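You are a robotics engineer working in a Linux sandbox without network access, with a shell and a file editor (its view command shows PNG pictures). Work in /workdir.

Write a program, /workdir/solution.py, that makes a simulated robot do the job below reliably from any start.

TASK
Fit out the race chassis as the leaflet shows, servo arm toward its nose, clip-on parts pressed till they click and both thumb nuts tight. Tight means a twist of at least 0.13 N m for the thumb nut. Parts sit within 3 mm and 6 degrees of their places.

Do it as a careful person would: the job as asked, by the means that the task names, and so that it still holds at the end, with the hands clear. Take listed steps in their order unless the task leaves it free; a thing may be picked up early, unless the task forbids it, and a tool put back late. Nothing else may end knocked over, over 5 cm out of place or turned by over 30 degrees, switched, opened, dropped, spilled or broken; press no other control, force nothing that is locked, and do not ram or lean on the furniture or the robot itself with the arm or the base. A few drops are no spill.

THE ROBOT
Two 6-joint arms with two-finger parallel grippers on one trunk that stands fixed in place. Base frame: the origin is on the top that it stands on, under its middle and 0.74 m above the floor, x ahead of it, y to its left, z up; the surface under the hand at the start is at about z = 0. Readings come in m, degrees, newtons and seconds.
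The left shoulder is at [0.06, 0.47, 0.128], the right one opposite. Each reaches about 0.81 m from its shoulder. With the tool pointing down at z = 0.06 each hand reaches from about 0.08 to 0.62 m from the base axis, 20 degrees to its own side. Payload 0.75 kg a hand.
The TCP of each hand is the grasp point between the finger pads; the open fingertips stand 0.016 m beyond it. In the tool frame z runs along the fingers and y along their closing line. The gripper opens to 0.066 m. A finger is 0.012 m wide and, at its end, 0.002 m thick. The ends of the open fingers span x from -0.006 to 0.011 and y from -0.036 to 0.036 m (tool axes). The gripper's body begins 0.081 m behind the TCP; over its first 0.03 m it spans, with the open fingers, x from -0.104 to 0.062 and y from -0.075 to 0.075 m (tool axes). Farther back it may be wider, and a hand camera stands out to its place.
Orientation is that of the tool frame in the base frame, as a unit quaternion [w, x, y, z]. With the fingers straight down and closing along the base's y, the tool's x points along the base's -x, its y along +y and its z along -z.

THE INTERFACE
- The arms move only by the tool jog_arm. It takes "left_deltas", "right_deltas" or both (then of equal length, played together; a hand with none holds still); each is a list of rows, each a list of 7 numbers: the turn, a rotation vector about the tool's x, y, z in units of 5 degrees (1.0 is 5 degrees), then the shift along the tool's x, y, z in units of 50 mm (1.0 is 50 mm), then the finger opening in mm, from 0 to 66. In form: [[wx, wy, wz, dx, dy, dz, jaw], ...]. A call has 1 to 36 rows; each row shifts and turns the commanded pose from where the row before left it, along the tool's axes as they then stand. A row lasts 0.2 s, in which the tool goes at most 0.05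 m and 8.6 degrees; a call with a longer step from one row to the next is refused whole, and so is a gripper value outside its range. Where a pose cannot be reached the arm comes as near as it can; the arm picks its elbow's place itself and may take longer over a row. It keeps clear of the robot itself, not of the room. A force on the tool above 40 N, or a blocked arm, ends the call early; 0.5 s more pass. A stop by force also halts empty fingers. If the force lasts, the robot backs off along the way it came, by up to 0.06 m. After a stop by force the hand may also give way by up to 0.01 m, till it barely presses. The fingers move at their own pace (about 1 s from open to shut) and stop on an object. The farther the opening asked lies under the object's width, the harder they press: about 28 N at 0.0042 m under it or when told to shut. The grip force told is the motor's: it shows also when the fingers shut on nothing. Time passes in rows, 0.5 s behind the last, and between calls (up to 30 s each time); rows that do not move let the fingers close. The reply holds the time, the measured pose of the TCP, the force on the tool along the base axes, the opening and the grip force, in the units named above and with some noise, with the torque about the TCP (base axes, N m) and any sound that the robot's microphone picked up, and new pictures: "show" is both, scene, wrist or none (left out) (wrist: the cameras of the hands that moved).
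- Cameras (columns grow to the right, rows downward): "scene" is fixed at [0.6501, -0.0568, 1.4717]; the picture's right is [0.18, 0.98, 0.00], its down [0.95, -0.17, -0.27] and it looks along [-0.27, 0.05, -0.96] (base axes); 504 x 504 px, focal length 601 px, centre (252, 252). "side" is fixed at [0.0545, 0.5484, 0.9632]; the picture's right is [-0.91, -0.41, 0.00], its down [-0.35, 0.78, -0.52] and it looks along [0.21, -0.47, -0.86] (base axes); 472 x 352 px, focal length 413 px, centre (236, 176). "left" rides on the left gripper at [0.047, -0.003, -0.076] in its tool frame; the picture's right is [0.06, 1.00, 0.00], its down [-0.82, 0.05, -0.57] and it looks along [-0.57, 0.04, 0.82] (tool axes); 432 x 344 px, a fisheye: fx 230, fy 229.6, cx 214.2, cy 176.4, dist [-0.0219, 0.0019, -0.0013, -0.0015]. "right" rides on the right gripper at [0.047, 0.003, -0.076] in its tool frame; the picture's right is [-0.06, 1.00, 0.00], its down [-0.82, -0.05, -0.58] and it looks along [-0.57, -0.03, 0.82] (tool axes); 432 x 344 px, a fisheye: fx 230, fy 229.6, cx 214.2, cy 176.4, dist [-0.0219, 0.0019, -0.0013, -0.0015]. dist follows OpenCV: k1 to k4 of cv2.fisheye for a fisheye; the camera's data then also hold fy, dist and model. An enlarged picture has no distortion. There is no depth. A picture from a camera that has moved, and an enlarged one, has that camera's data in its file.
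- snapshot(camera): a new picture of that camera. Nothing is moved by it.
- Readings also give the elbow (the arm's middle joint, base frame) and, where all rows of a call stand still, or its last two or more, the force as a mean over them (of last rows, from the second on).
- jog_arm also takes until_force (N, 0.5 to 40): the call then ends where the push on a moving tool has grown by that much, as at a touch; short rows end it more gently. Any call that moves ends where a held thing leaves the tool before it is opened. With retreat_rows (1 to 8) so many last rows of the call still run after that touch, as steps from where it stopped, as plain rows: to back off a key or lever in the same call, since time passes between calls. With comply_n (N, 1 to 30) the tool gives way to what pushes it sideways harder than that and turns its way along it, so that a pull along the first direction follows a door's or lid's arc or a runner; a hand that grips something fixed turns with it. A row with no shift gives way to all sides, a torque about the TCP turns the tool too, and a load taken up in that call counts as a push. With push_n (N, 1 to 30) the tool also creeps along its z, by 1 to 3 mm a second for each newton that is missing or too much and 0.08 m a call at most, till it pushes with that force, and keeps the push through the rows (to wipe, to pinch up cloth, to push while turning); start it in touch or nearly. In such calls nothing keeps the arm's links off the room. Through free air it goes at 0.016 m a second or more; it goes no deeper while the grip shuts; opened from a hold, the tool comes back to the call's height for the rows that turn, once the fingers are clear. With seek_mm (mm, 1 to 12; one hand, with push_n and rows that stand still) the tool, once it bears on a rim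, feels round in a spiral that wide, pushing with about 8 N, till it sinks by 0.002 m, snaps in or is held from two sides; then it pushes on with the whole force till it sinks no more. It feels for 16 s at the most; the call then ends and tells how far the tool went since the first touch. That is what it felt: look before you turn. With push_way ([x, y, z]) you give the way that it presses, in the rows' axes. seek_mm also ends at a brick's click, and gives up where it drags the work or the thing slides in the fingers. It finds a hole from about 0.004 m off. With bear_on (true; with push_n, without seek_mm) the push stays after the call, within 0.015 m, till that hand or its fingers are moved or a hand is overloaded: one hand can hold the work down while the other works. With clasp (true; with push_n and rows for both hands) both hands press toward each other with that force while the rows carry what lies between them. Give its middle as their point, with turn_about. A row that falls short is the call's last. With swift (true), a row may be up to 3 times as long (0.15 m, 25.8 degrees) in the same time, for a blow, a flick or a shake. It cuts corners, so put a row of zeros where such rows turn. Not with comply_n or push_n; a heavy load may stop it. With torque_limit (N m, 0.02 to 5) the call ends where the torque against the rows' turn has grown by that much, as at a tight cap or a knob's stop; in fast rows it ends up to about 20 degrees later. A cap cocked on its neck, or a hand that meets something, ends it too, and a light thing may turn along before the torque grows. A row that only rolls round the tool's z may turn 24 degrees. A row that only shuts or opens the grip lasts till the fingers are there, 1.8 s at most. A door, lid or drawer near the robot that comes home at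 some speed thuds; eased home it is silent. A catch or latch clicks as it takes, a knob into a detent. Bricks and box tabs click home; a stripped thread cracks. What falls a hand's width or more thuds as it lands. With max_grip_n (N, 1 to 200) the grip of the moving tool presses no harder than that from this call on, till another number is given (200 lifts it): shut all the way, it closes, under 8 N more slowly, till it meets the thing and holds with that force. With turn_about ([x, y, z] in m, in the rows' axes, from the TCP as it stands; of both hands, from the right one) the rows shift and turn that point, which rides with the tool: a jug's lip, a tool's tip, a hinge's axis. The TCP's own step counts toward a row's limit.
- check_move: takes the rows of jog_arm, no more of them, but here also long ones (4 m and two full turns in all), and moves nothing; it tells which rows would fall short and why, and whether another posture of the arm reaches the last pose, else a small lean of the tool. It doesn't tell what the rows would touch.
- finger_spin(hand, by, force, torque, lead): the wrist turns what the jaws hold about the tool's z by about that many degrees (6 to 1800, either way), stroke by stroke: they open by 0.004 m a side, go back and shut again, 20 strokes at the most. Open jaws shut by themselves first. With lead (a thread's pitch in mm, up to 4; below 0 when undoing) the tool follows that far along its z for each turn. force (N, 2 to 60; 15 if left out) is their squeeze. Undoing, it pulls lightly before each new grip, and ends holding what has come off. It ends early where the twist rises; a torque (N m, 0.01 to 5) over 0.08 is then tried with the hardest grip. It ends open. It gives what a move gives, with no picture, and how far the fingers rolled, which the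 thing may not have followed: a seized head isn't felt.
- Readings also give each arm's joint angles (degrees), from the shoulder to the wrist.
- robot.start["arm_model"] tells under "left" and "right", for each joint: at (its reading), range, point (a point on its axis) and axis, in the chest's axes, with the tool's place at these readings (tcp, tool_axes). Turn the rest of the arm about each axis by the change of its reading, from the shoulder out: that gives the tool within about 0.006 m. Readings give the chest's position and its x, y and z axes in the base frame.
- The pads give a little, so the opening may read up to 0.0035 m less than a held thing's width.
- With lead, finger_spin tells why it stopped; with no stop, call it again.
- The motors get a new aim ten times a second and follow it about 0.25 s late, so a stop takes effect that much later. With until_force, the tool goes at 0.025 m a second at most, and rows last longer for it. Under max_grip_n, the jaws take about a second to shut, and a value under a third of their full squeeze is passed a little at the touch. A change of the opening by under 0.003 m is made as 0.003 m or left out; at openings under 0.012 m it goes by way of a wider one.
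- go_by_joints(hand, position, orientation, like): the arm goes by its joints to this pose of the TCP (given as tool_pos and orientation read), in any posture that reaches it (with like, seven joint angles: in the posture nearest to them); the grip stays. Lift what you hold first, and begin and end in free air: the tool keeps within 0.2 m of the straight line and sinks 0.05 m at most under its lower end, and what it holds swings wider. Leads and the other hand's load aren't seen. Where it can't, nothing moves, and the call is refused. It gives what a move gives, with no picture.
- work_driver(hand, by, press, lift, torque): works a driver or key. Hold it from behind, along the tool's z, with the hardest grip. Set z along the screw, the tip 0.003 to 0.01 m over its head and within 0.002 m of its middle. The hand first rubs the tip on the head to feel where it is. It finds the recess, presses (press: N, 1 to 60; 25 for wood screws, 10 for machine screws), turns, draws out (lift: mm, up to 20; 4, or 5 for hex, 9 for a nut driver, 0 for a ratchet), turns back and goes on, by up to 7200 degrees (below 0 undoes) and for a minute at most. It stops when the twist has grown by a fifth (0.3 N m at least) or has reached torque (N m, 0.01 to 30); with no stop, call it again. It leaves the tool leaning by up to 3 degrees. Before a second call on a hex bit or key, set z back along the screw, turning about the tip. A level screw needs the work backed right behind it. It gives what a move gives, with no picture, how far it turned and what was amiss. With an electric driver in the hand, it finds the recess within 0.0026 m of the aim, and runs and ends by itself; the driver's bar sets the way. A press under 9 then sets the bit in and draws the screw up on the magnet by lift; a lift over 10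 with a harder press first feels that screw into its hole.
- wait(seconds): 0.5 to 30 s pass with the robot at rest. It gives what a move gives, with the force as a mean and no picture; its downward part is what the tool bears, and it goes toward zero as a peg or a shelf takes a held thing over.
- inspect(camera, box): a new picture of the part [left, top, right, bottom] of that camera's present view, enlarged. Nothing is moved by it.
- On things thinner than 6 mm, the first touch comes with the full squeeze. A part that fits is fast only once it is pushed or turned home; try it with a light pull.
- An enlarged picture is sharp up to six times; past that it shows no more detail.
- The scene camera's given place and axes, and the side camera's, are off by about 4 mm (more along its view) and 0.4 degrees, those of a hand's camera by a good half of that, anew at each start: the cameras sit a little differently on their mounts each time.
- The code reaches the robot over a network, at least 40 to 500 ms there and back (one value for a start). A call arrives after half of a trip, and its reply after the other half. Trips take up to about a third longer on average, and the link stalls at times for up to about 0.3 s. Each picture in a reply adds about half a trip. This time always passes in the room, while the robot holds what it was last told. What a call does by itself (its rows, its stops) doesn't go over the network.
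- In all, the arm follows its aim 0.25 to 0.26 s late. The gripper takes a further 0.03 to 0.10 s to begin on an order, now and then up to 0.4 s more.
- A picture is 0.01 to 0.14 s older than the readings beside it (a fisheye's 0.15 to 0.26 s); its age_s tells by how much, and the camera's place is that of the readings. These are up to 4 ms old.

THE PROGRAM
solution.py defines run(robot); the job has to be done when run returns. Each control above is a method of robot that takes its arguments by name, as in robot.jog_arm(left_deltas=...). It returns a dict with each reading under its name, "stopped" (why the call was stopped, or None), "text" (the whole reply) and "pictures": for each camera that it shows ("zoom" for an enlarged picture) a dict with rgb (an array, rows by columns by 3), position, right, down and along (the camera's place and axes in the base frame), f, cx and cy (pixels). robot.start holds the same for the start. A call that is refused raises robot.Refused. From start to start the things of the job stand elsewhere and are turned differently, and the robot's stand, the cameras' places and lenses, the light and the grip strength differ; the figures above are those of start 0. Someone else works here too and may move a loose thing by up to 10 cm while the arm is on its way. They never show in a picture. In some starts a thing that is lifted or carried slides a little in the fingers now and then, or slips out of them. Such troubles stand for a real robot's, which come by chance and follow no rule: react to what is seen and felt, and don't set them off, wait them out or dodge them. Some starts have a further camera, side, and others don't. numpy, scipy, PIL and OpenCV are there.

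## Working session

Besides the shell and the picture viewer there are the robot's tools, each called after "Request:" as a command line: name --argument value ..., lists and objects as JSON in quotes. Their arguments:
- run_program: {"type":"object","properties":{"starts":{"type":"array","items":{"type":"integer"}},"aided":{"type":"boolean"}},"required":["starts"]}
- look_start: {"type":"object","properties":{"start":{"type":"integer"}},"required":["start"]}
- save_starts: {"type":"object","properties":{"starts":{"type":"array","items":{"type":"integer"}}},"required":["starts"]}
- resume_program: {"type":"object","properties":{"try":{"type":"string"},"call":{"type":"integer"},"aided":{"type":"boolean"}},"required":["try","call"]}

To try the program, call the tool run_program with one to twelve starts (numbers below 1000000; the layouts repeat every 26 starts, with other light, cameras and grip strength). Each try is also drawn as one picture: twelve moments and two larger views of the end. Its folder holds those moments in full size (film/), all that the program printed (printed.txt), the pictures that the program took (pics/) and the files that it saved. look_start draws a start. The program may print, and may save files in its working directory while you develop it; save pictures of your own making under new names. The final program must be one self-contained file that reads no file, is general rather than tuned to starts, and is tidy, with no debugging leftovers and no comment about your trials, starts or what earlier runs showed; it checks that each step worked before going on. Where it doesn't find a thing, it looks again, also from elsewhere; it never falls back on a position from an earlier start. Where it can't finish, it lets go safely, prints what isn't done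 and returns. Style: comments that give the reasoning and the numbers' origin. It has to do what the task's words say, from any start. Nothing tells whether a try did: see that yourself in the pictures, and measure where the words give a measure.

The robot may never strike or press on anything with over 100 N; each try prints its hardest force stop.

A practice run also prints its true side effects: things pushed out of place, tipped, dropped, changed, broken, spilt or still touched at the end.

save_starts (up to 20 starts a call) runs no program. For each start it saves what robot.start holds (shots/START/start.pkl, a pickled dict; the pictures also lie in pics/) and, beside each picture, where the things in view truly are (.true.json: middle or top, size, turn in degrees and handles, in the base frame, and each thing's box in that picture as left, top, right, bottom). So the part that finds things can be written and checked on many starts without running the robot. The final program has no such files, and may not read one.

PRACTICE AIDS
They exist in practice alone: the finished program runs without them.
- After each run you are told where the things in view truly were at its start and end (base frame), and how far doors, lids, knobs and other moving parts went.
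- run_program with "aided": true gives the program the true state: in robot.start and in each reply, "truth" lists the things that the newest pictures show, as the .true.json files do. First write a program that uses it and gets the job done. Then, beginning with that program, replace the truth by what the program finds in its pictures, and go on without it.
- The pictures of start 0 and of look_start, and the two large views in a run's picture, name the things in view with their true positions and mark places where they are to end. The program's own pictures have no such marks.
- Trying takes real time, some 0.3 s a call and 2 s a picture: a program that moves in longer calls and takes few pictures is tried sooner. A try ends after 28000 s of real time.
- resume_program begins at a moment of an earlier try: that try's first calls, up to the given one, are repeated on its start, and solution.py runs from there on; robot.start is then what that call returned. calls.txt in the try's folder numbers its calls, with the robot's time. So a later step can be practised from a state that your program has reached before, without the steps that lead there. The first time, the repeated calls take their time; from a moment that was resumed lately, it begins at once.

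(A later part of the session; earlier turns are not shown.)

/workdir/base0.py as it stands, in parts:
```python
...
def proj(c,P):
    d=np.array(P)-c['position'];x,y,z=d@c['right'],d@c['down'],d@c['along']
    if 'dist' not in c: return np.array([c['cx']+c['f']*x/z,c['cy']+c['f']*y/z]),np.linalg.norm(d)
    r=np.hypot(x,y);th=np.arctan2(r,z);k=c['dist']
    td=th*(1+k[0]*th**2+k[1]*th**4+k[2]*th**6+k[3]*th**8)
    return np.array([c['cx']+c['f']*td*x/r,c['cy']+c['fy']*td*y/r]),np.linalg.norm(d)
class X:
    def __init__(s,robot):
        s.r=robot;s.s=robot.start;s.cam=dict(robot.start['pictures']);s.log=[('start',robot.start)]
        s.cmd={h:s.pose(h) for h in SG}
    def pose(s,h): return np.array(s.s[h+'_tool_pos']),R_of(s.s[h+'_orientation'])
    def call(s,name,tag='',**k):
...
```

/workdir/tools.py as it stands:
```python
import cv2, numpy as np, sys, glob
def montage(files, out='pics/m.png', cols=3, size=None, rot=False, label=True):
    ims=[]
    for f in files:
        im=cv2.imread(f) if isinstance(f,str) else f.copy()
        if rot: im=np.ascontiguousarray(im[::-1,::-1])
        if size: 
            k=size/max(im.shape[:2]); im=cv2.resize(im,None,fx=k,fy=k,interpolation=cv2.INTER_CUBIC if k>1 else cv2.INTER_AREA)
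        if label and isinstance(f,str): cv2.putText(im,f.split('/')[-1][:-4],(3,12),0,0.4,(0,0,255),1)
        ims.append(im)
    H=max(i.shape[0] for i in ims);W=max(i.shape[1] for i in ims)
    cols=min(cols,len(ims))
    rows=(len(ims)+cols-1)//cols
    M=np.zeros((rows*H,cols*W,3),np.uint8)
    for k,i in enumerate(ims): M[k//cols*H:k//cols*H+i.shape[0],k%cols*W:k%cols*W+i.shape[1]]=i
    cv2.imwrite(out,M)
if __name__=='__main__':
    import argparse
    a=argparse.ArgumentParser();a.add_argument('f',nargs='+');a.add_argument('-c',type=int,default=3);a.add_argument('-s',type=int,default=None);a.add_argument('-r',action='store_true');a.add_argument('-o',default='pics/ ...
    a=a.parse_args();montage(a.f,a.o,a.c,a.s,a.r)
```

View /workdir/pics/m.png

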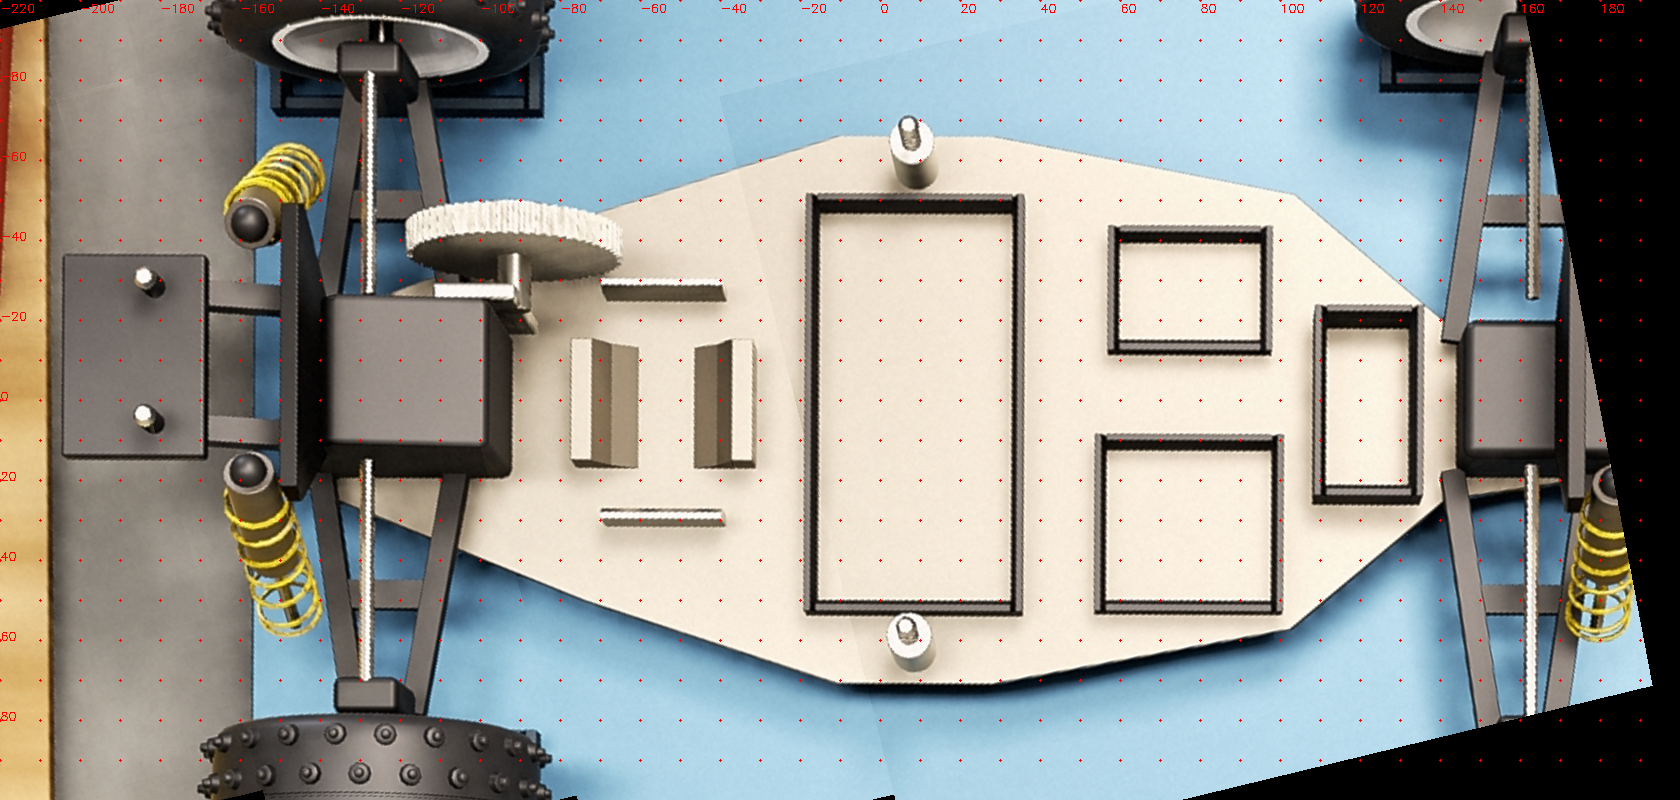

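```bash
mkdir -p /workdir/src; cd /workdir; cat > src/a_geometry.py <<'E'
import itertools
import math

import cv2
import numpy as np
from scipy.spatial.transform import Rotation

# ----------------------------------------------------------------------------
# Poses: 4 x 4 matrices. Lengths are in mm and angles in degrees throughout.
# ----------------------------------------------------------------------------

X, Y, Z = np.eye(3)


def unit(v):
    v = np.asarray(v, float)
    return v / np.maximum(np.linalg.norm(v, axis=-1, keepdims=True), 1e-12)


def pose(rotation=None, place=(0, 0, 0)):
    T = np.eye(4)
    if rotation is not None:
        T[:3, :3] = rotation
    T[:3, 3] = place
    return T


def shift(x=0.0, y=0.0, z=0.0):
    return pose(place=(x, y, z))


def turn(vector):
    """The pose that turns about this vector by its length."""
    return pose(cv2.Rodrigues(np.radians(np.asarray(vector, float)))[0])


def turn_of(T):
    return Rotation.from_matrix(T[:3, :3]).as_rotvec(degrees=True)


def inv(T):
    return pose(T[:3, :3].T, -T[:3, :3].T @ T[:3, 3])


def apply(T, points):
    return np.asarray(points, float) @ T[:3, :3].T + T[:3, 3]


def nudge(T, step, about):
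    """T, turned by step[:3] about a point and shifted by step[3:], both in outer axes."""
    return shift(*(about + step[3:])) @ turn(step[:3]) @ shift(*-about) @ T


def gap(T, T0, point=(0, 0, 0)):
    """The step that takes T0 to T, about a point that is given in their own frame."""
    return np.r_[turn_of(T @ inv(T0)), apply(T, point) - apply(T0, point)]


def angle(a, b):
    return math.degrees(math.acos(np.clip(unit(a) @ unit(b), -1, 1)))


def wrap(degrees, period=360):
    return (degrees + period / 2) % period - period / 2


def length(v):
    return float(np.linalg.norm(v))


E
cat > src/b_shapes.py <<'E'
# ----------------------------------------------------------------------------
# Shapes: convex solids and flat marks, with points sampled along their edges.
# ----------------------------------------------------------------------------

def rect(x, y, corner=0.0, at=(0, 0)):
    """Outline of a rectangle, x by y, with rounded corners."""
    steps = (0, 22.5, 45, 67.5, 90) if corner else (45,)
    return np.array([[at[0] + sx * (x / 2 - corner) + corner * math.cos(math.radians(90 * k + a)),
                      at[1] + sy * (y / 2 - corner) + corner * math.sin(math.radians(90 * k + a))]
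                     for k, (sx, sy) in enumerate([(1, 1), (-1, 1), (-1, -1), (1, -1)])
                     for a in steps])


def disc(diameter, at=(0, 0), sides=24):
    a = (np.arange(sides) + 0.5) * 2 * np.pi / sides
    return np.c_[np.cos(a), np.sin(a)] * diameter / (1 + math.cos(np.pi / sides)) + at


def ring(outline, level, axis=2):
    """An outline laid across an axis: (x, y) across z, (y, z) across x, (x, z) across y."""
    return np.insert(np.asarray(outline, float), axis, level, axis=1)


class Solid:
    """The convex body between two rings of corners, grown by a rounding radius."""

    def __init__(self, low, high, colour, rounding=0.0, edges='ends sides'):
        self.colour, self.rounding = colour, rounding
        self.corners = np.r_[low, high]
        middle = self.corners.mean(0)
        low2, high2 = np.roll(low, -1, 0), np.roll(high, -1, 0)
        self.faces = [low, high] + list(np.stack([low, low2, high2, high], 1))
        normals = unit([np.cross(f - f[0], np.roll(f, -1, 0) - f[0]).sum(0) for f in self.faces])
        anchors = np.array([f.mean(0) for f in self.faces])
        normals *= np.sign(((anchors - middle) * normals).sum(1))[:, None]
        self.planes = np.c_[normals, (normals * anchors).sum(1) + rounding]
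        self.edges = []
        for k, side in enumerate(normals[2:]):
            if 'ends' in edges or 'low' in edges:
                self.edges.append((low[k], low2[k], side, normals[0]))
            if 'ends' in edges or 'high' in edges:
                self.edges.append((high[k], high2[k], side, normals[1]))
            if 'sides' in edges:
                self.edges.append((low[k], high[k], side, normals[2:][k - 1]))


class Mark:
    """A flat patch on a face: a label, a stripe, the mouth of a hole."""

    def __init__(self, corners, normal, colour):
        self.colour, self.rounding, self.planes = colour, 0.0, None
        self.corners = corners
        self.faces, self.normal = [corners], np.asarray(normal, float)
        self.edges = [(a, b, self.normal, self.normal)
                      for a, b in zip(corners, np.roll(corners, -1, 0))]


def prism(outline, low, high, colour, axis=2, edges='ends sides'):
    return Solid(ring(outline, low, axis), ring(outline, high, axis), colour, edges=edges)


def box(x, y, low, high, colour, at=(0, 0), rounding=0.0, edges='ends sides'):
    outline = rect(x - 2 * rounding, y - 2 * rounding, at=at)
    return Solid(ring(outline, low + rounding), ring(outline, high - rounding), colour,
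                 rounding, edges)


def mark(outline, level, colour, axis=2, facing=1):
    return Mark(ring(outline, level, axis), np.eye(3)[axis] * facing, colour)


class Shape:
    """A rigid set of solids and marks."""

    def __init__(self, pieces, spacing=1.5):
        self.pieces = pieces
        self.solids = [p for p in pieces if p.planes is not None]
        self.planes = np.concatenate([s.planes for s in self.solids])
        self.first_plane = np.cumsum([0] + [len(s.planes) for s in self.solids[:-1]])
        self.corners = np.concatenate([s.corners + s.rounding * np.sign(s.corners - s.corners.mean(0))
                                       for s in self.solids])
        self.middle = (self.corners.min(0) + self.corners.max(0)) / 2
        self.radius = np.linalg.norm(self.corners - self.middle, axis=1).max()
        rows = []
        for index, piece in enumerate(pieces):
            centre = piece.corners.mean(0)
            for a, b, n1, n2 in piece.edges:
                count = self.samples_on(a, b, spacing)
                along = unit(b - a)
                out = (a + b) / 2 - centre if piece.planes is None else n1 + n2
                out = unit(out - along * (out @ along))
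                share = min(1.0, length(b - a) / spacing)
                for t in (np.arange(count) + 0.5) / count:
                    rows.append(np.r_[a + t * (b - a), along, n1, n2, out,
                                      piece.rounding, share, index])
        rows = np.array(rows).reshape(-1, 18)
        self.point, self.along, self.n1, self.n2, self.out = np.split(rows[:, :15], 5, axis=1)
        self.rounding, self.share, self.piece = rows[:, 15], rows[:, 16], rows[:, 17].astype(int)
        self.is_mark = np.array([p.planes is None for p in pieces])[self.piece]
        self.colour = np.array([p.colour for p in pieces])[self.piece]
        # Facets that meet at under 25 degrees stand for a round face, which has no crease.
        self.sharp = self.is_mark | ((self.n1 * self.n2).sum(1) < math.cos(math.radians(25)))

    @staticmethod
    def samples_on(a, b, spacing):
        return max(1, round(length(b - a) / spacing))

    def spans(self, eye, points, grow=0.0):
        """Where the rays from eye (0) to points (1) enter and leave each solid."""
        planes = self.planes.astype(np.float32)
        rate = (points - eye).astype(np.float32) @ planes[:, :3].T
        rate[np.abs(rate) < 1e-9] = 1e-9
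        t = (planes[:, 3] + np.float32(grow) - planes[:, :3] @ eye.astype(np.float32)) / rate
        return (np.maximum.reduceat(np.where(rate < 0, t, 0), self.first_plane, axis=1),
                np.minimum.reduceat(np.where(rate > 0, t, 9), self.first_plane, axis=1))

    def hides(self, eye, points, grow=-0.15):
        enter, leave = self.spans(eye, points, grow)
        return ((enter < leave) & (enter < 1)).any(1)

    def distance(self, points):
        """Distance of points from the shape; a little short of the truth off its edges."""
        over = points @ self.planes[:, :3].T - self.planes[:, 3]
        return np.maximum.reduceat(over, self.first_plane, axis=1).min(1)

    def edge_points(self, eye, which):
        """The chosen samples as seen from eye: place, outward way, is outline, faces the eye."""
        sight = unit(eye - self.point[which])
        out, along = self.out[which], self.along[which]
        c1, c2 = (self.n1[which] * sight).sum(1), (self.n2[which] * sight).sum(1)
        outline = (c1 > 0) != (c2 > 0)
        across = unit(np.cross(along, sight))
        across *= np.where((across * out).sum(1) < 0, -1, 1)[:, None]
        # The outline of a rounded edge lies where the line of sight grazes it.
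        place = self.point[which] + self.rounding[which, None] * np.where(outline[:, None], across, out)
        # A crease next to a face that is seen edge-on can't be told from the outline.
        crease = self.sharp[which] & (np.minimum(c1, c2) > 0.12)
        return place, across, outline, outline | crease


E
cat > src/d_vision.py <<'E'
# ----------------------------------------------------------------------------
# Fitting shapes to pictures
# ----------------------------------------------------------------------------

class Picture:
    """An enlarged picture, and the pose of its camera in some working frame."""

    def __init__(self, data, frame):
        self.rgb, self.f, self.frame = data['rgb'], data['f'], frame
        self.centre = np.array([data['cx'], data['cy']]) - 0.5
        self.size = self.rgb.shape[1::-1]
        self._slopes = {}

    def project(self, points):
        local = apply(inv(self.frame), points)
        return local[..., :2] / np.maximum(local[..., 2:], 1.0) * self.f + self.centre

    def ray(self, pixel):
        pixel = np.asarray(pixel, float)
        local = np.concatenate([(pixel - self.centre) / self.f, np.ones_like(pixel[..., :1])], -1)
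        return unit(local) @ self.frame[:3, :3].T

    def holds(self, pixels, margin=3):
        return ((pixels >= margin) & (pixels < np.subtract(self.size, margin + 1))).all(-1)

    def slopes(self, blur):
        """Colour slopes to the right and downward, in grey levels for a whole step."""
        if blur not in self._slopes:
            smooth = cv2.GaussianBlur(self.rgb.astype(np.float32), (0, 0), blur)
            gain = math.hypot(blur, 0.8) * math.sqrt(2 * math.pi) / 8
            self._slopes[blur] = [cv2.Sobel(smooth, cv2.CV_32F, dx, 1 - dx, scale=gain)
                                  for dx in (1, 0)]
        return self._slopes[blur]


def sample(image, pixels):
    pixels = pixels.astype(np.float32)
    return cv2.remap(image, pixels[..., 0], pixels[..., 1], cv2.INTER_LINEAR)


def visible_edges(shape, T, picture, others=(), stride=1):
    """Indices of the edge samples that the picture should show; others: (shape, pose) in the way."""
    eye = apply(inv(T), picture.frame[:3, 3])
    which = np.arange(0, len(shape.point), stride)
    place, _, _, faces = shape.edge_points(eye, which)
    keep = faces & picture.holds(picture.project(apply(T, place)))
    which, place = which[keep], place[keep]
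    keep = ~shape.hides(eye, place + unit(eye - place) * 0.3)
    for other, at in others:
        to_other = inv(at) @ T
        keep[keep] = ~other.hides(apply(to_other, eye), apply(to_other, place[keep]), grow=0.6)
    return which[keep]


class Edges:
    """The edges that a picture shows within reach (pixels) of a shape's edge samples."""

    def __init__(self, shape, T, picture, which, reach):
        eye = picture.frame[:3, 3]
        place, across, self.outline, _ = shape.edge_points(apply(inv(T), eye), which)
        place, across = apply(T, place), across @ T[:3, :3].T
        self.pixel = picture.project(place)
        along = unit(picture.project(place + 0.1 * shape.along[which] @ T[:3, :3].T) - self.pixel)
        self.normal = along[:, ::-1] * (1, -1)
        outward = ((picture.project(place + 0.1 * across) - self.pixel) * self.normal).sum(1)
        self.normal *= np.where(outward < 0, -1, 1)[:, None]
        # Pixels across the edge for each degree of turn about the middle and each mm of shift.
        push = across * (np.abs(outward) / 0.1)[:, None]
        self.rates = np.c_[np.cross(place - apply(T, shape.middle), push) * math.radians(1), push]
        self.share = shape.share[which]

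        blur = 0.8 if reach < 7 else 1.4 if reach < 16 else 2.2
        step = blur / 0.8 * 0.75
        offsets = np.arange(-math.ceil(reach / step) - 1, math.ceil(reach / step) + 2) * step
        line = self.pixel[:, None] + offsets[:, None] * self.normal[:, None]
        right, down = (sample(s, line) for s in picture.slopes(blur))
        nx, ny = self.normal[:, 0, None, None], self.normal[:, 1, None, None]
        rise, skew = right * nx + down * ny, right * ny - down * nx
        # Steps that run more than 30 degrees off the edge's own way belong to something else.
        size = np.sqrt(np.maximum((rise ** 2).mean(2) - 3 * (skew ** 2).mean(2), 0))
        wanted = np.array([LEAVING[c] for c in shape.colour[which]])
        wanted *= (self.outline | shape.is_mark[which])[:, None]
        size *= np.where((rise * wanted[:, None]).sum(2) < 0, 0.25, 1)
        before, size, after = size[:, :-2], size[:, 1:-1], size[:, 2:]
        peak = (size > before) & (size >= after) & picture.holds(line[:, 1:-1], 2)
        bend = np.minimum(before + after - 2 * size, -1e-6)
        self.offset = offsets[1:-1] + np.clip((before - after) / (2 * bend), -1, 1) * step
        # Grain stays under 5 grey levels; from about 30 on a step is surely an edge.
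        self.strength = peak * size ** 2 / (size ** 2 + 18 ** 2) * (size > 4)
        self.strength *= np.sqrt(size / np.maximum(size.max(1, keepdims=True), 1))

    def match(self, moved, spread):
        """Each sample's likely offset and its weight, were the samples moved so far."""
        near = self.strength * np.exp(-0.5 * ((self.offset - moved[:, None]) / spread) ** 2)
        total = near.sum(1)
        return (near * self.offset).sum(1) / (total + 1e-9), self.share * total / (total + 0.1)


class Fit:
    def __init__(self, T, information, support, count):
        self.T, self.information, self.support, self.count = T, information, support, count


def fit(shape, T, pictures, reach, doubt, others=(), prior=None, stride=1, least=2.5):
    """Moves a shape from T onto the edges in the pictures.

    doubt: how far off (3 turns, 3 shifts) the prior pose may be; the prior is T if not given.
    """
    prior = T if prior is None else prior
    stiffness = np.diag(1 / np.square(doubt))
    information, support, count = np.zeros((6, 6)), 0.0, 0
    while True:
        sets = [Edges(shape, T, p, which, reach) for p in pictures
                for which in [visible_edges(shape, T, p, others, stride)] if len(which)]
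        if not sets:
            return Fit(T, np.zeros((6, 6)), 0.0, 0)
        away, step = gap(T, prior, shape.middle), np.zeros(6)
        for spread in np.geomspace(reach / 2, max(reach / 4.5, 0.7), 8):
            information, pull = np.zeros((6, 6)), np.zeros(6)
            for edges in sets:
                offset, weight = edges.match(edges.rates @ step, spread)
                # Neighbouring samples err alike, so each counts as if it were 3 spreads off.
                weighted = edges.rates.T * weight * stride / (3 * spread) ** 2
                information += weighted @ edges.rates
                pull += weighted @ offset
            step = np.linalg.solve(information + stiffness, pull - stiffness @ away)
        T = nudge(T, step, apply(T, shape.middle))
        if reach <= least:
            count = sum(e.share.sum() for e in sets)
            support = sum(e.match(e.rates @ step, 0.8)[1].sum() for e in sets) / count
            return Fit(T, information, support, count * stride)
        reach = max(least, reach * 0.6)


def slide(shape, T, picture, reach, others=(), stride=3):
    """The shift in pixels, up to reach, that lays a shape's edges best onto the picture's."""
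    which = visible_edges(shape, T, picture, others, stride)
    if not len(which):
        return np.zeros(2), 0.0
    edges = Edges(shape, T, picture, which, 1)
    steps = np.arange(-reach, reach + 1, 3.0)
    shifts = np.stack(np.meshgrid(steps, steps), -1).reshape(-1, 2)
    right, down = (sample(s, edges.pixel[:, None] + shifts) for s in picture.slopes(2.2))
    nx, ny = edges.normal[:, 0, None, None], edges.normal[:, 1, None, None]
    rise, skew = right * nx + down * ny, right * ny - down * nx
    size = np.maximum((rise ** 2).mean(2) - 3 * (skew ** 2).mean(2), 0)
    wanted = np.array([LEAVING[c] for c in shape.colour[which]])
    wanted *= (edges.outline | shape.is_mark[which])[:, None]
    size *= (rise * wanted[:, None]).sum(2) >= 0
    score = edges.share @ (size / (size + 30 ** 2)) / edges.share.sum()
    return shifts[score.argmax()], score.max()


def swing(T, picture, point, pixels):
    """T, swung about the camera so that a point of the working frame moves by so many pixels."""
    eye = picture.frame[:3, 3]
    a, b = unit(point - eye), picture.ray(picture.project(point) + pixels)
    return nudge(T, np.r_[unit(np.cross(a, b)) * angle(a, b), 0, 0, 0], eye)


E
cat > dev.py <<'E'
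import pickle,glob,sys,json,time
import numpy as np, cv2
np.set_printoptions(precision=2,suppress=True,linewidth=200)
for _f in sorted(glob.glob('/workdir/src/*.py')): exec(compile(open(_f).read(),_f,'exec'))
from tools import montage
def frame_of(c): return pose(Rotation.from_matrix(np.c_[c['right'],c['down'],c['along']]).as_matrix(),np.array(c['position'])*1e3)
def tool_of(r,h):
    q=r[h+'_orientation'];return pose(Rotation.from_quat([q[1],q[2],q[3],q[0]]).as_matrix(),np.array(r[h+'_tool_pos'])*1e3)
def views(run,tag):
    L=pickle.load(open(f'/workdir/runs/{run}/log.pkl','rb'));out=[];last=L[0][1]
    for i,e in enumerate(L[1:],1):
        if 'clock' in e[3]: last=e[3]
        if e[0]=='inspect' and e[1]==tag:
            c=e[3]['pictures']['zoom'];p=Picture(c,frame_of(c));p.i=i;p.hand=e[2]['camera'];p.read=last;p.start=L[0][1];p.raw=p.frame.copy();out.append(p)
    return out
def draw(p,items,k=1.5,crop=None,text=''):
    im=cv2.resize(p.rgb[...,::-1],None,fx=k,fy=k,interpolation=cv2.INTER_CUBIC);allp=[]
    for it in items:
        shape,T=it[:2];others=it[2] if len(it)>2 else ()
        w=visible_edges(shape,T,p,others)
        if not len(w): continue
        e=Edges(shape,T,p,w,2.5);_,wt=e.match(np.zeros(len(w)),0.8);wt=wt/e.share
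        for u,g in zip(e.pixel,wt):
            cv2.circle(im,tuple(int(v) for v in np.round(((u+.5)*k-.5)*16)),12,(0,255,0) if g>.5 else (255,0,255),-1,cv2.LINE_AA,4)
        allp.append(e.pixel)
    if crop is not None and allp:
        a=np.concatenate(allp)*k;c=(a.min(0)+a.max(0))/2;r=(a.max(0)-a.min(0)).max()/2+crop
        im=cv2.getRectSubPix(im,(int(2*r),int(2*r)),tuple(np.round(c)))
    im=np.ascontiguousarray(im[::-1,::-1]);cv2.putText(im,f"{getattr(p,'i','')} {text}",(3,16),0,0.55,(0,0,255),2)
    return im
def bundle(build,par,free,obs,iters=4,reach=4,sigma=2.0,doubt=(5,5,5,20,20,20)):
    """obs: list of [picture,T,others]; refines par (dict) and the Ts."""
    par=dict(par);par0=dict(par)
    for it in range(iters):
        counts=[];orig=Shape.samples_on
        Shape.samples_on=staticmethod(lambda a,b,s:(counts.append(orig(a,b,s)),counts[-1])[1])
        S=build(par);V=[]
        for n in free:
            c=iter(counts);Shape.samples_on=staticmethod(lambda a,b,s:next(c))
            q=dict(par);q[n]+=0.02;V.append(build(q))
        Shape.samples_on=staticmethod(orig)
        n=len(free);H=np.eye(n)/sigma**2;g=np.array([par0[k]-par[k] for k in free])/sigma**2;sup=[];res=[]
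        for o in obs:
            p=o[0];oth=o[2] if len(o)>2 else ()
            f=fit(S,o[1],[p],reach,doubt,oth);o[1]=T=f.T;sup.append(f.support)
            w=visible_edges(S,T,p,oth);e=Edges(S,T,p,w,reach*1.5)
            off,wt=e.match(np.zeros(len(w)),max(0.7,reach/2.5*(1-it/iters)))
            eye=apply(inv(T),p.frame[:3,3])
            J=np.array([((p.project(apply(T,v.edge_points(eye,w)[0]))-e.pixel)*e.normal).sum(1)/0.02 for v in V]).T
            J[np.abs(J)>50]=0
            A=e.rates;Q=np.linalg.inv(A.T*wt@A+np.diag(1/np.square(doubt)));B=J.T*wt@A
            H+=J.T*wt@J-B@Q@B.T;g+=J.T*wt@off-B@Q@(A.T*wt@off);res.append(np.sqrt(wt@off**2/wt.sum()))
        d=np.linalg.solve(H,g)
        for k,v in zip(free,d): par[k]+=v
    sd=np.sqrt(np.diag(np.linalg.inv(H)))
    print('support %.2f min %.2f rms %.2f'%(np.mean(sup),np.min(sup),np.mean(res)),' '.join(f'{k}={par[k]:.2f}'+(f'(~{s:.1f})' if s>.25 else '') for k,s in zip(free,sd)))
    return par
E
cat > src/c_models.py <<'E'
# The way the colour (red, green, blue) must change on leaving a face of each kind.
LEAVING = {
    'any': (0, 0, 0), 'dark': (1, 1, 1), 'white': (-1, -1, -1), 'plate': (-1, 0, 0),
    'metal': (0, 0, 0), 'red': (-1, 2, 0), 'green': (2, -1, 0), 'blue': (2, 0, -1),
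    'yellow': (0, -1, 2), 'purple': (0, 1, 0), 'orange': (-1, 0, 1), 'brass': (-1, 0, 1),
}
E
cat > fit_chassis.py <<'E'
from dev import *
def frame(x,y,h,at,P):
    t=P['wall'];c=P['chx'];d=P['chz'];out=[]
    for s in(1,-1):
        prof=lambda o,a:[(a+s*o,0),(a+s*o,h),(a+s*(o-t+c),h),(a+s*(o-t),h-d),(a+s*(o-t),0)]
        out.append(prism(prof(y/2,at[1]),at[0]-x/2,at[0]+x/2,'dark',axis=0))
        out.append(prism(prof(x/2,at[0]),at[1]-y/2+t,at[1]+y/2-t,'dark',axis=1,edges='sides'))
    return out
def build(P):
    half=[(P['x4'],P['y4']),(P['x3'],P['y3']),(P['x1'],P['y0']),(P['x1'],P['y1']),(P['x2'],P['y2']),(P['x5'],P['y5'])]
    pcs=[prism(half+[(-a,b) for a,b in half[::-1]],-P['pt'],0,'plate',edges='high')]
    pcs+=frame(P['bx'],P['by'],P['bh'],(0,0),P)+frame(P['rx'],P['ry'],P['rh'],(P['ru'],P['rv']),P)+frame(P['ex'],P['ey'],P['eh'],(P['eu'],P['ev']),P)+frame(P['sx'],P['sy'],P['sh'],(P['su'],P['sv']),P)
    if P.get('all'):
        for s in(1,-1):
            pcs.append(prism(disc(P['pd'],(s*P['pu'],0)),0,P['ph'],'any'))
            pcs.append(prism(disc(P['td'],(s*P['pu'],0),16),P['ph'],P['th'],'any',edges='sides'))
            pcs.append(Solid(ring(disc(P['td'],(s*P['pu'],0),16),P['th']),ring(disc(P['td2'],(s*P['pu'],0),16),P['th2']),'any',edges='sides high'))
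            pcs.append(prism(disc(P['gd'],(s*P['gu'],P['gv']),16),P['wh'],P['gh'],'any',edges='sides'))
            pcs.append(Solid(ring(disc(P['gd'],(s*P['gu'],P['gv']),16),P['gh']),ring(disc(P['gd2'],(s*P['gu'],P['gv']),16),P['gh2']),'any',edges='sides high'))
            m=P['mv']
            pcs.append(prism([(m+s*P['c0'],0),(m+s*P['c1'],P['ch1']),(m+s*P['c2'],P['ch2']),(m+s*P['c3'],P['ch2']),(m+s*P['c3'],0)],P['mu']-P['cl'],P['mu']+P['cl'],'any',axis=0))
            u=P['mu']
            pcs.append(prism([(u+s*P['e0'],0),(u+s*P['e0'],P['eh1']),(u+s*P['e1'],P['eh2']),(u+s*P['e2'],P['eh2']),(u+s*P['e2'],0)],m-P['el'],m+P['el'],'any',axis=1))
        pcs.append(box(P['wx'],P['wy'],P['wh']-3,P['wh'],'dark',(0,P['wv']),0.5))
        pcs.append(box(P['gbx'],P['gby'],0,P['gbh'],'dark',(0,P['gbv']),P['gbr']))
        pcs.append(box(P['fbx'],P['fby'],0,P['fbh'],'dark',(0,P['fbv']),P['fbr']))
        pcs.append(prism([(-P['rt0'],20),(P['rt0'],20),(P['rt1'],P['rth']),(-P['rt1'],P['rth'])],P['rtv']-2,P['rtv']+2,'dark',axis=1))
        pcs.append(prism([(-P['ft0'],20),(P['ft0'],20),(P['ft1'],P['fth']),(-P['ft1'],P['fth'])],P['ftv']-2,P['ftv']+2,'dark',axis=1))
        pcs.append(prism(disc(P['spd'],(P['spv'],P['spz']),32),P['sp0'],P['sp1'],'any',axis=0))
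    return Shape(pcs,2.5)
P=dict(wall=3,chx=1.5,chz=2,pt=2.5,x1=68,y0=-20,y1=20,x2=54,y2=95,x5=22,y5=135,x3=48,y3=-80,x4=24,y4=-145,bx=103.5,by=54.5,bh=7,rx=30.6,ry=40.6,rh=5,ru=-29,rv=69,ex=43.6,ey=46.6,eh=5,eu=29.5,ev=69,sx=46.6,sy=26.6,sh=10,su=0,sv=113.5)
if __name__=='__main__':
    S=build(P);V=views('009_start4','chassis');T0=shift(325,-6,22);obs=[]
    for p in V:
        best=None
        for roll in(-4,0,4):
            T=nudge(T0,np.r_[p.frame[:3,2]*roll,0,0,0],p.frame[:3,3]+p.ray(np.array([216,216]))*250)
            d,s=slide(S,T,p,60);T=swing(T,p,T[:3,3],d)
            f=fit(S,T,[p],14,(4,4,4,15,15,15))
            if best is None or f.support>best.support: best=f
        obs.append([p,best.T]);p.sup=best.support
    print(np.array([p.sup for p in V]))
    pickle.dump([o[1] for o in obs],open('ch0.pkl','wb'))
    montage([draw(p,[(S,T)],1) for p,T in obs[::5]],cols=4)
E
time python3 fit_chassis.py
```

```text
[0.54 0.75 0.75 0.7  0.81 0.64 0.7  0.69 0.64 0.59 0.76 0.67 0.79 0.7  0.75 0.67 0.74 0.63 0.71 0.76 0.72 0.55 0.75 0.78 0.77 0.77 0.69 0.76 0.76 0.78 0.74 0.56 0.74 0.73 0.52 0.44 0.72 0.72 0.7
 0.7  0.73 0.66 0.67 0.72 0.62 0.58 0.75 0.7  0.63 0.69 0.73 0.61 0.54 0.76 0.7  0.58 0.69 0.63 0.68 0.63]
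real	0m26.115s
user	0m36.387s
sys	0m3.564s
```

View /workdir/pics/m.png

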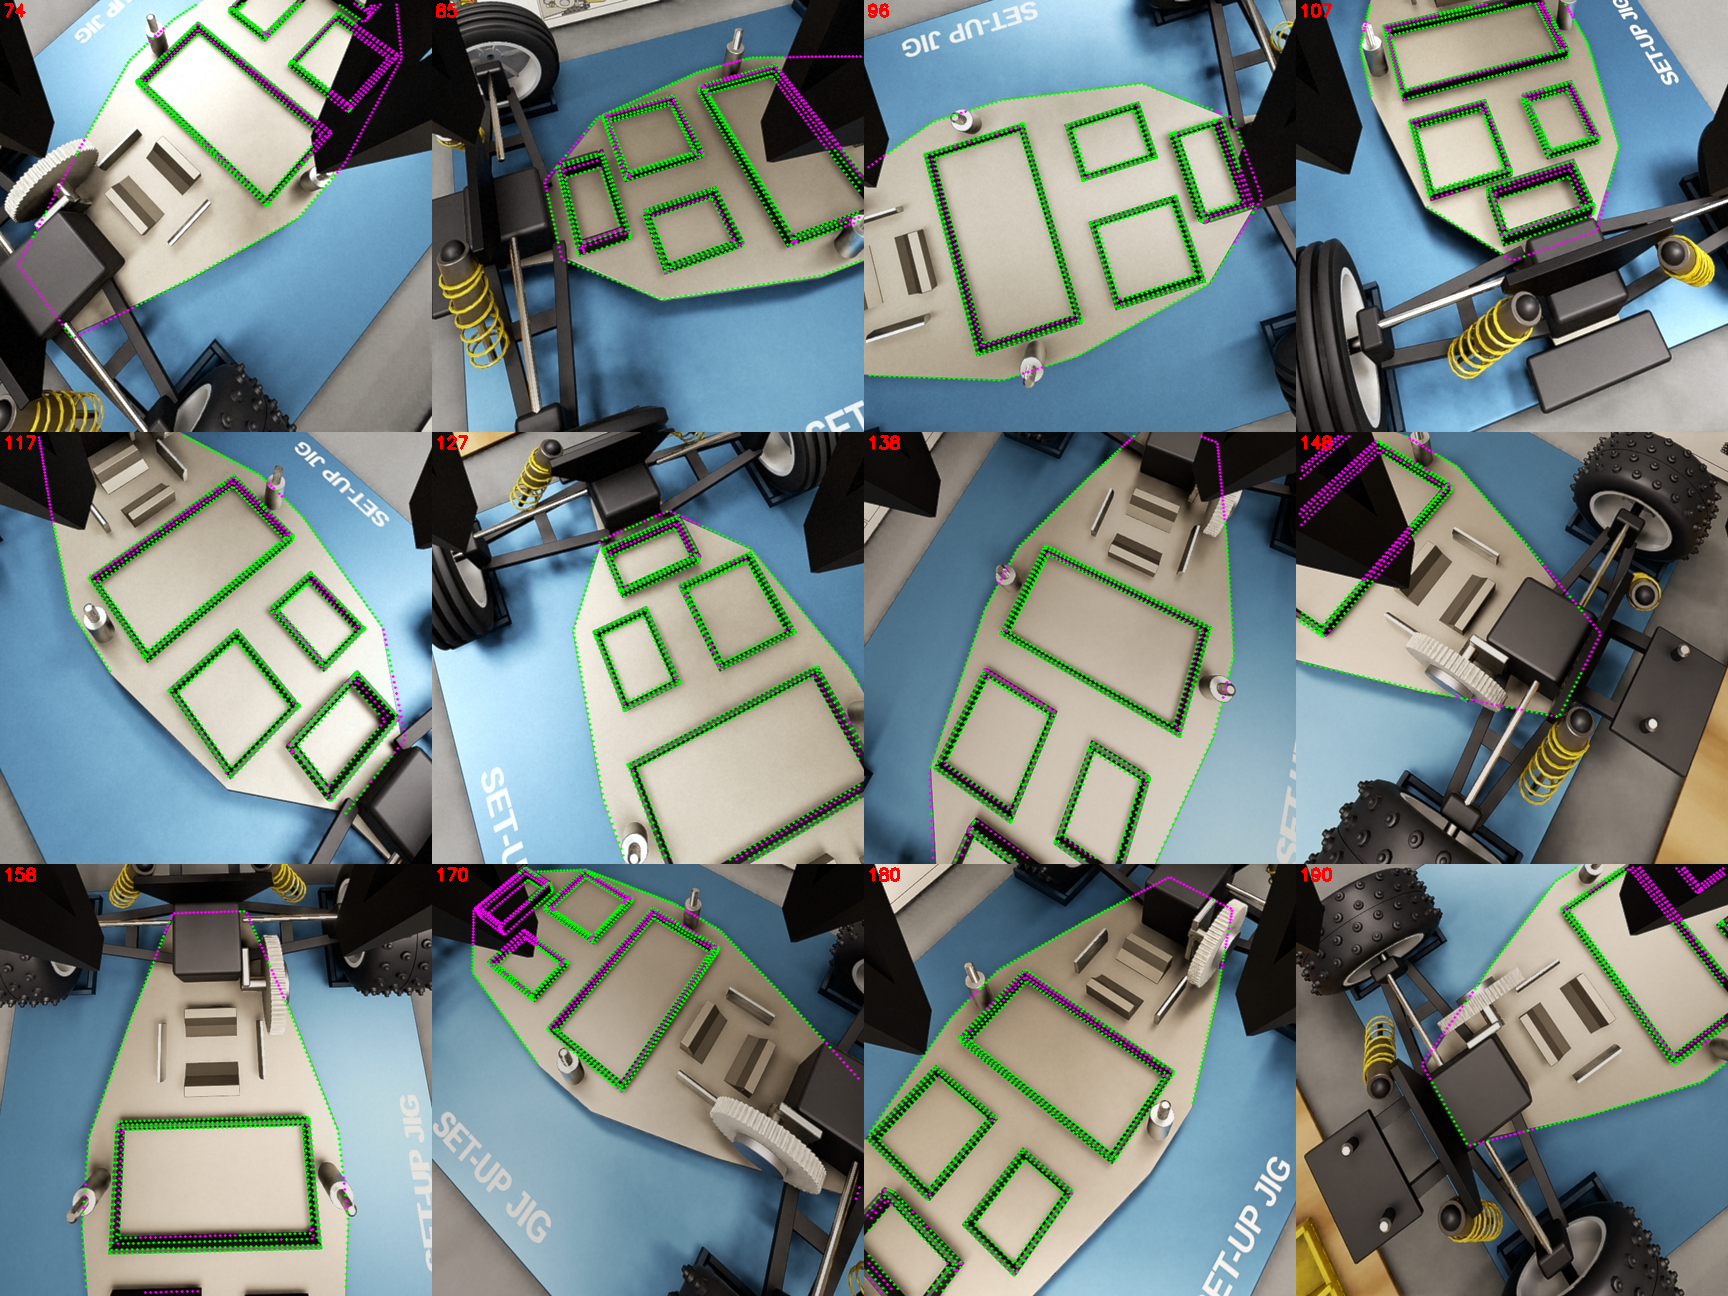

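```bash
cd /workdir; python3 - <<'E'
s=open('src/b_shapes.py').read()
s=s.replace("""        self.colour, self.rounding = colour, rounding
        self.corners = np.r_[low, high]""","""        self.colour, self.rounding, self.creased = colour, rounding, 'outline' not in edges
        self.corners = np.r_[low, high]""")
s=s.replace("self.colour, self.rounding, self.planes = colour, 0.0, None","self.colour, self.rounding, self.planes, self.creased = colour, 0.0, None, True")
s=s.replace("""< math.cos(math.radians(25)))
""","""< math.cos(math.radians(25)))
        self.sharp &= np.array([p.creased for p in pieces])[self.piece]
""")
open('src/b_shapes.py','w').write(s)
s=open('fit_chassis.py').read()
s=s.replace("'dark',axis=0))\n        out","'dark',axis=0,edges='ends sides outline'))\n        out").replace("axis=1,edges='sides'))","axis=1,edges='sides outline'))")
open('fit_chassis.py','w').write(s)
E
export OMP_NUM_THREADS=1 OPENBLAS_NUM_THREADS=1
cat > t1.py <<'E'
from fit_chassis import *
V=views('009_start4','chassis');obs=[[p,T] for p,T in zip(V,pickle.load(open('ch0.pkl','rb')))]
free=[k for k in P if k not in('x1','pt','y4','y5')]
P=bundle(build,P,free,obs,iters=3,reach=4)
P=bundle(build,P,free,obs,iters=3,reach=2.5)
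pickle.dump((P,[o[1] for o in obs]),open('ch1.pkl','wb'))
E
time python3 t1.py
cat >> dev.py <<'E'
def rectify(p,T,o,a,b,ra,rb,k=6,step=5):
    A,B=np.meshgrid(np.arange(ra[0]*k,ra[1]*k)/k,np.arange(rb[1]*k,rb[0]*k,-1)/k)
    Q=np.array(o)+A[...,None]*a+B[...,None]*b
    u=p.project(apply(T,Q)).astype('f4');im=cv2.remap(p.rgb[...,::-1],u[...,0],u[...,1],cv2.INTER_CUBIC)
    for i in range(-500,500,step):
        for j in range(-500,500,step):
            if ra[0]<i<ra[1] and rb[0]<j<rb[1]: cv2.circle(im,(int((i-ra[0])*k),int((rb[1]-j)*k)),1,(0,0,255) if i%10==0 and j%10==0 else (0,255,255),-1)
    for i in range(-500,500,10):
        if ra[0]<i<ra[1]: cv2.putText(im,str(i),(int((i-ra[0])*k)-8,12),0,0.4,(0,0,255))
        if rb[0]<i<rb[1]: cv2.putText(im,str(i),(0,int((rb[1]-i)*k)+4),0,0.4,(0,0,255))
    return im
def bestviews(obs,c,n,count=2):
    sc=[]
    for o in obs:
        p,T=o[:2];e=apply(inv(T),p.frame[:3,3])-c;u=p.project(apply(T,c))
        sc.append((unit(e)@n)*p.f/length(e) if p.holds(u,45) else -9)
    return [obs[i] for i in np.argsort(sc)[::-1][:count]]
E
cat > t2.py <<'E'
from fit_chassis import *
V=views('009_start4','chassis');P,Ts=pickle.load(open('ch1.pkl','rb'));obs=list(zip(V,Ts))
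ims=[]
for c,n,a,ra,rb in [((62,0,25),Y,X,(30,100),(-5,65)),((-62,0,25),-Y,X,(-100,-30),(-5,65)),((15,-63,5),X,Y,(-100,-30),(-5,65)),((0,-63,5),Y,X,(-35,35),(-5,65)),((17,-182,60),X,Y,(-220,-150),(30,100)),((-42,-100,25),-X,Y,(-135,-65),(-5,65)),((20,-125,25),X,Y,(-170,-100),(15,85)),((20,150,25),X,Y,(120,190),(0,70))]:
    c=np.array(c,float)
    for p,T in bestviews(obs,c,n): ims.append(rectify(p,T,c*abs(n),a,Z,ra,rb))
montage(ims,cols=4)
E
python3 t2.py
```

```text
support 0.77 min 0.48 rms 0.31 wall=3.00 chx=1.72(~0.3) chz=1.22 y0=-19.04 y1=19.23 x2=54.02 y2=93.50 x5=19.47 x3=47.72 y3=-81.99(~0.6) x4=22.73 bx=103.35 by=54.22 bh=8.16 rx=30.96 ry=41.02 rh=6.13 ru=-29.08 rv=68.17 ex=44.03 ey=47.05 eh=6.06 eu=29.10 ev=68.18 sx=47.02 sy=26.73 sh=11.54 su=-0.00 sv=112.31
support 0.77 min 0.45 rms 0.29 wall=3.00 chx=1.68(~0.3) chz=1.29 y0=-19.03 y1=19.19 x2=54.01 y2=93.47 x5=19.41 x3=47.57 y3=-82.40(~0.6) x4=22.66 bx=103.35 by=54.22 bh=8.18 rx=30.96 ry=41.02 rh=6.18 ru=-29.07 rv=68.17 ex=44.02 ey=47.04 eh=6.10 eu=29.09 ev=68.17 sx=47.03 sy=26.78 sh=12.01 su=0.01 sv=112.28
real	0m13.085s
user	0m12.713s
sys	0m0.360s
```

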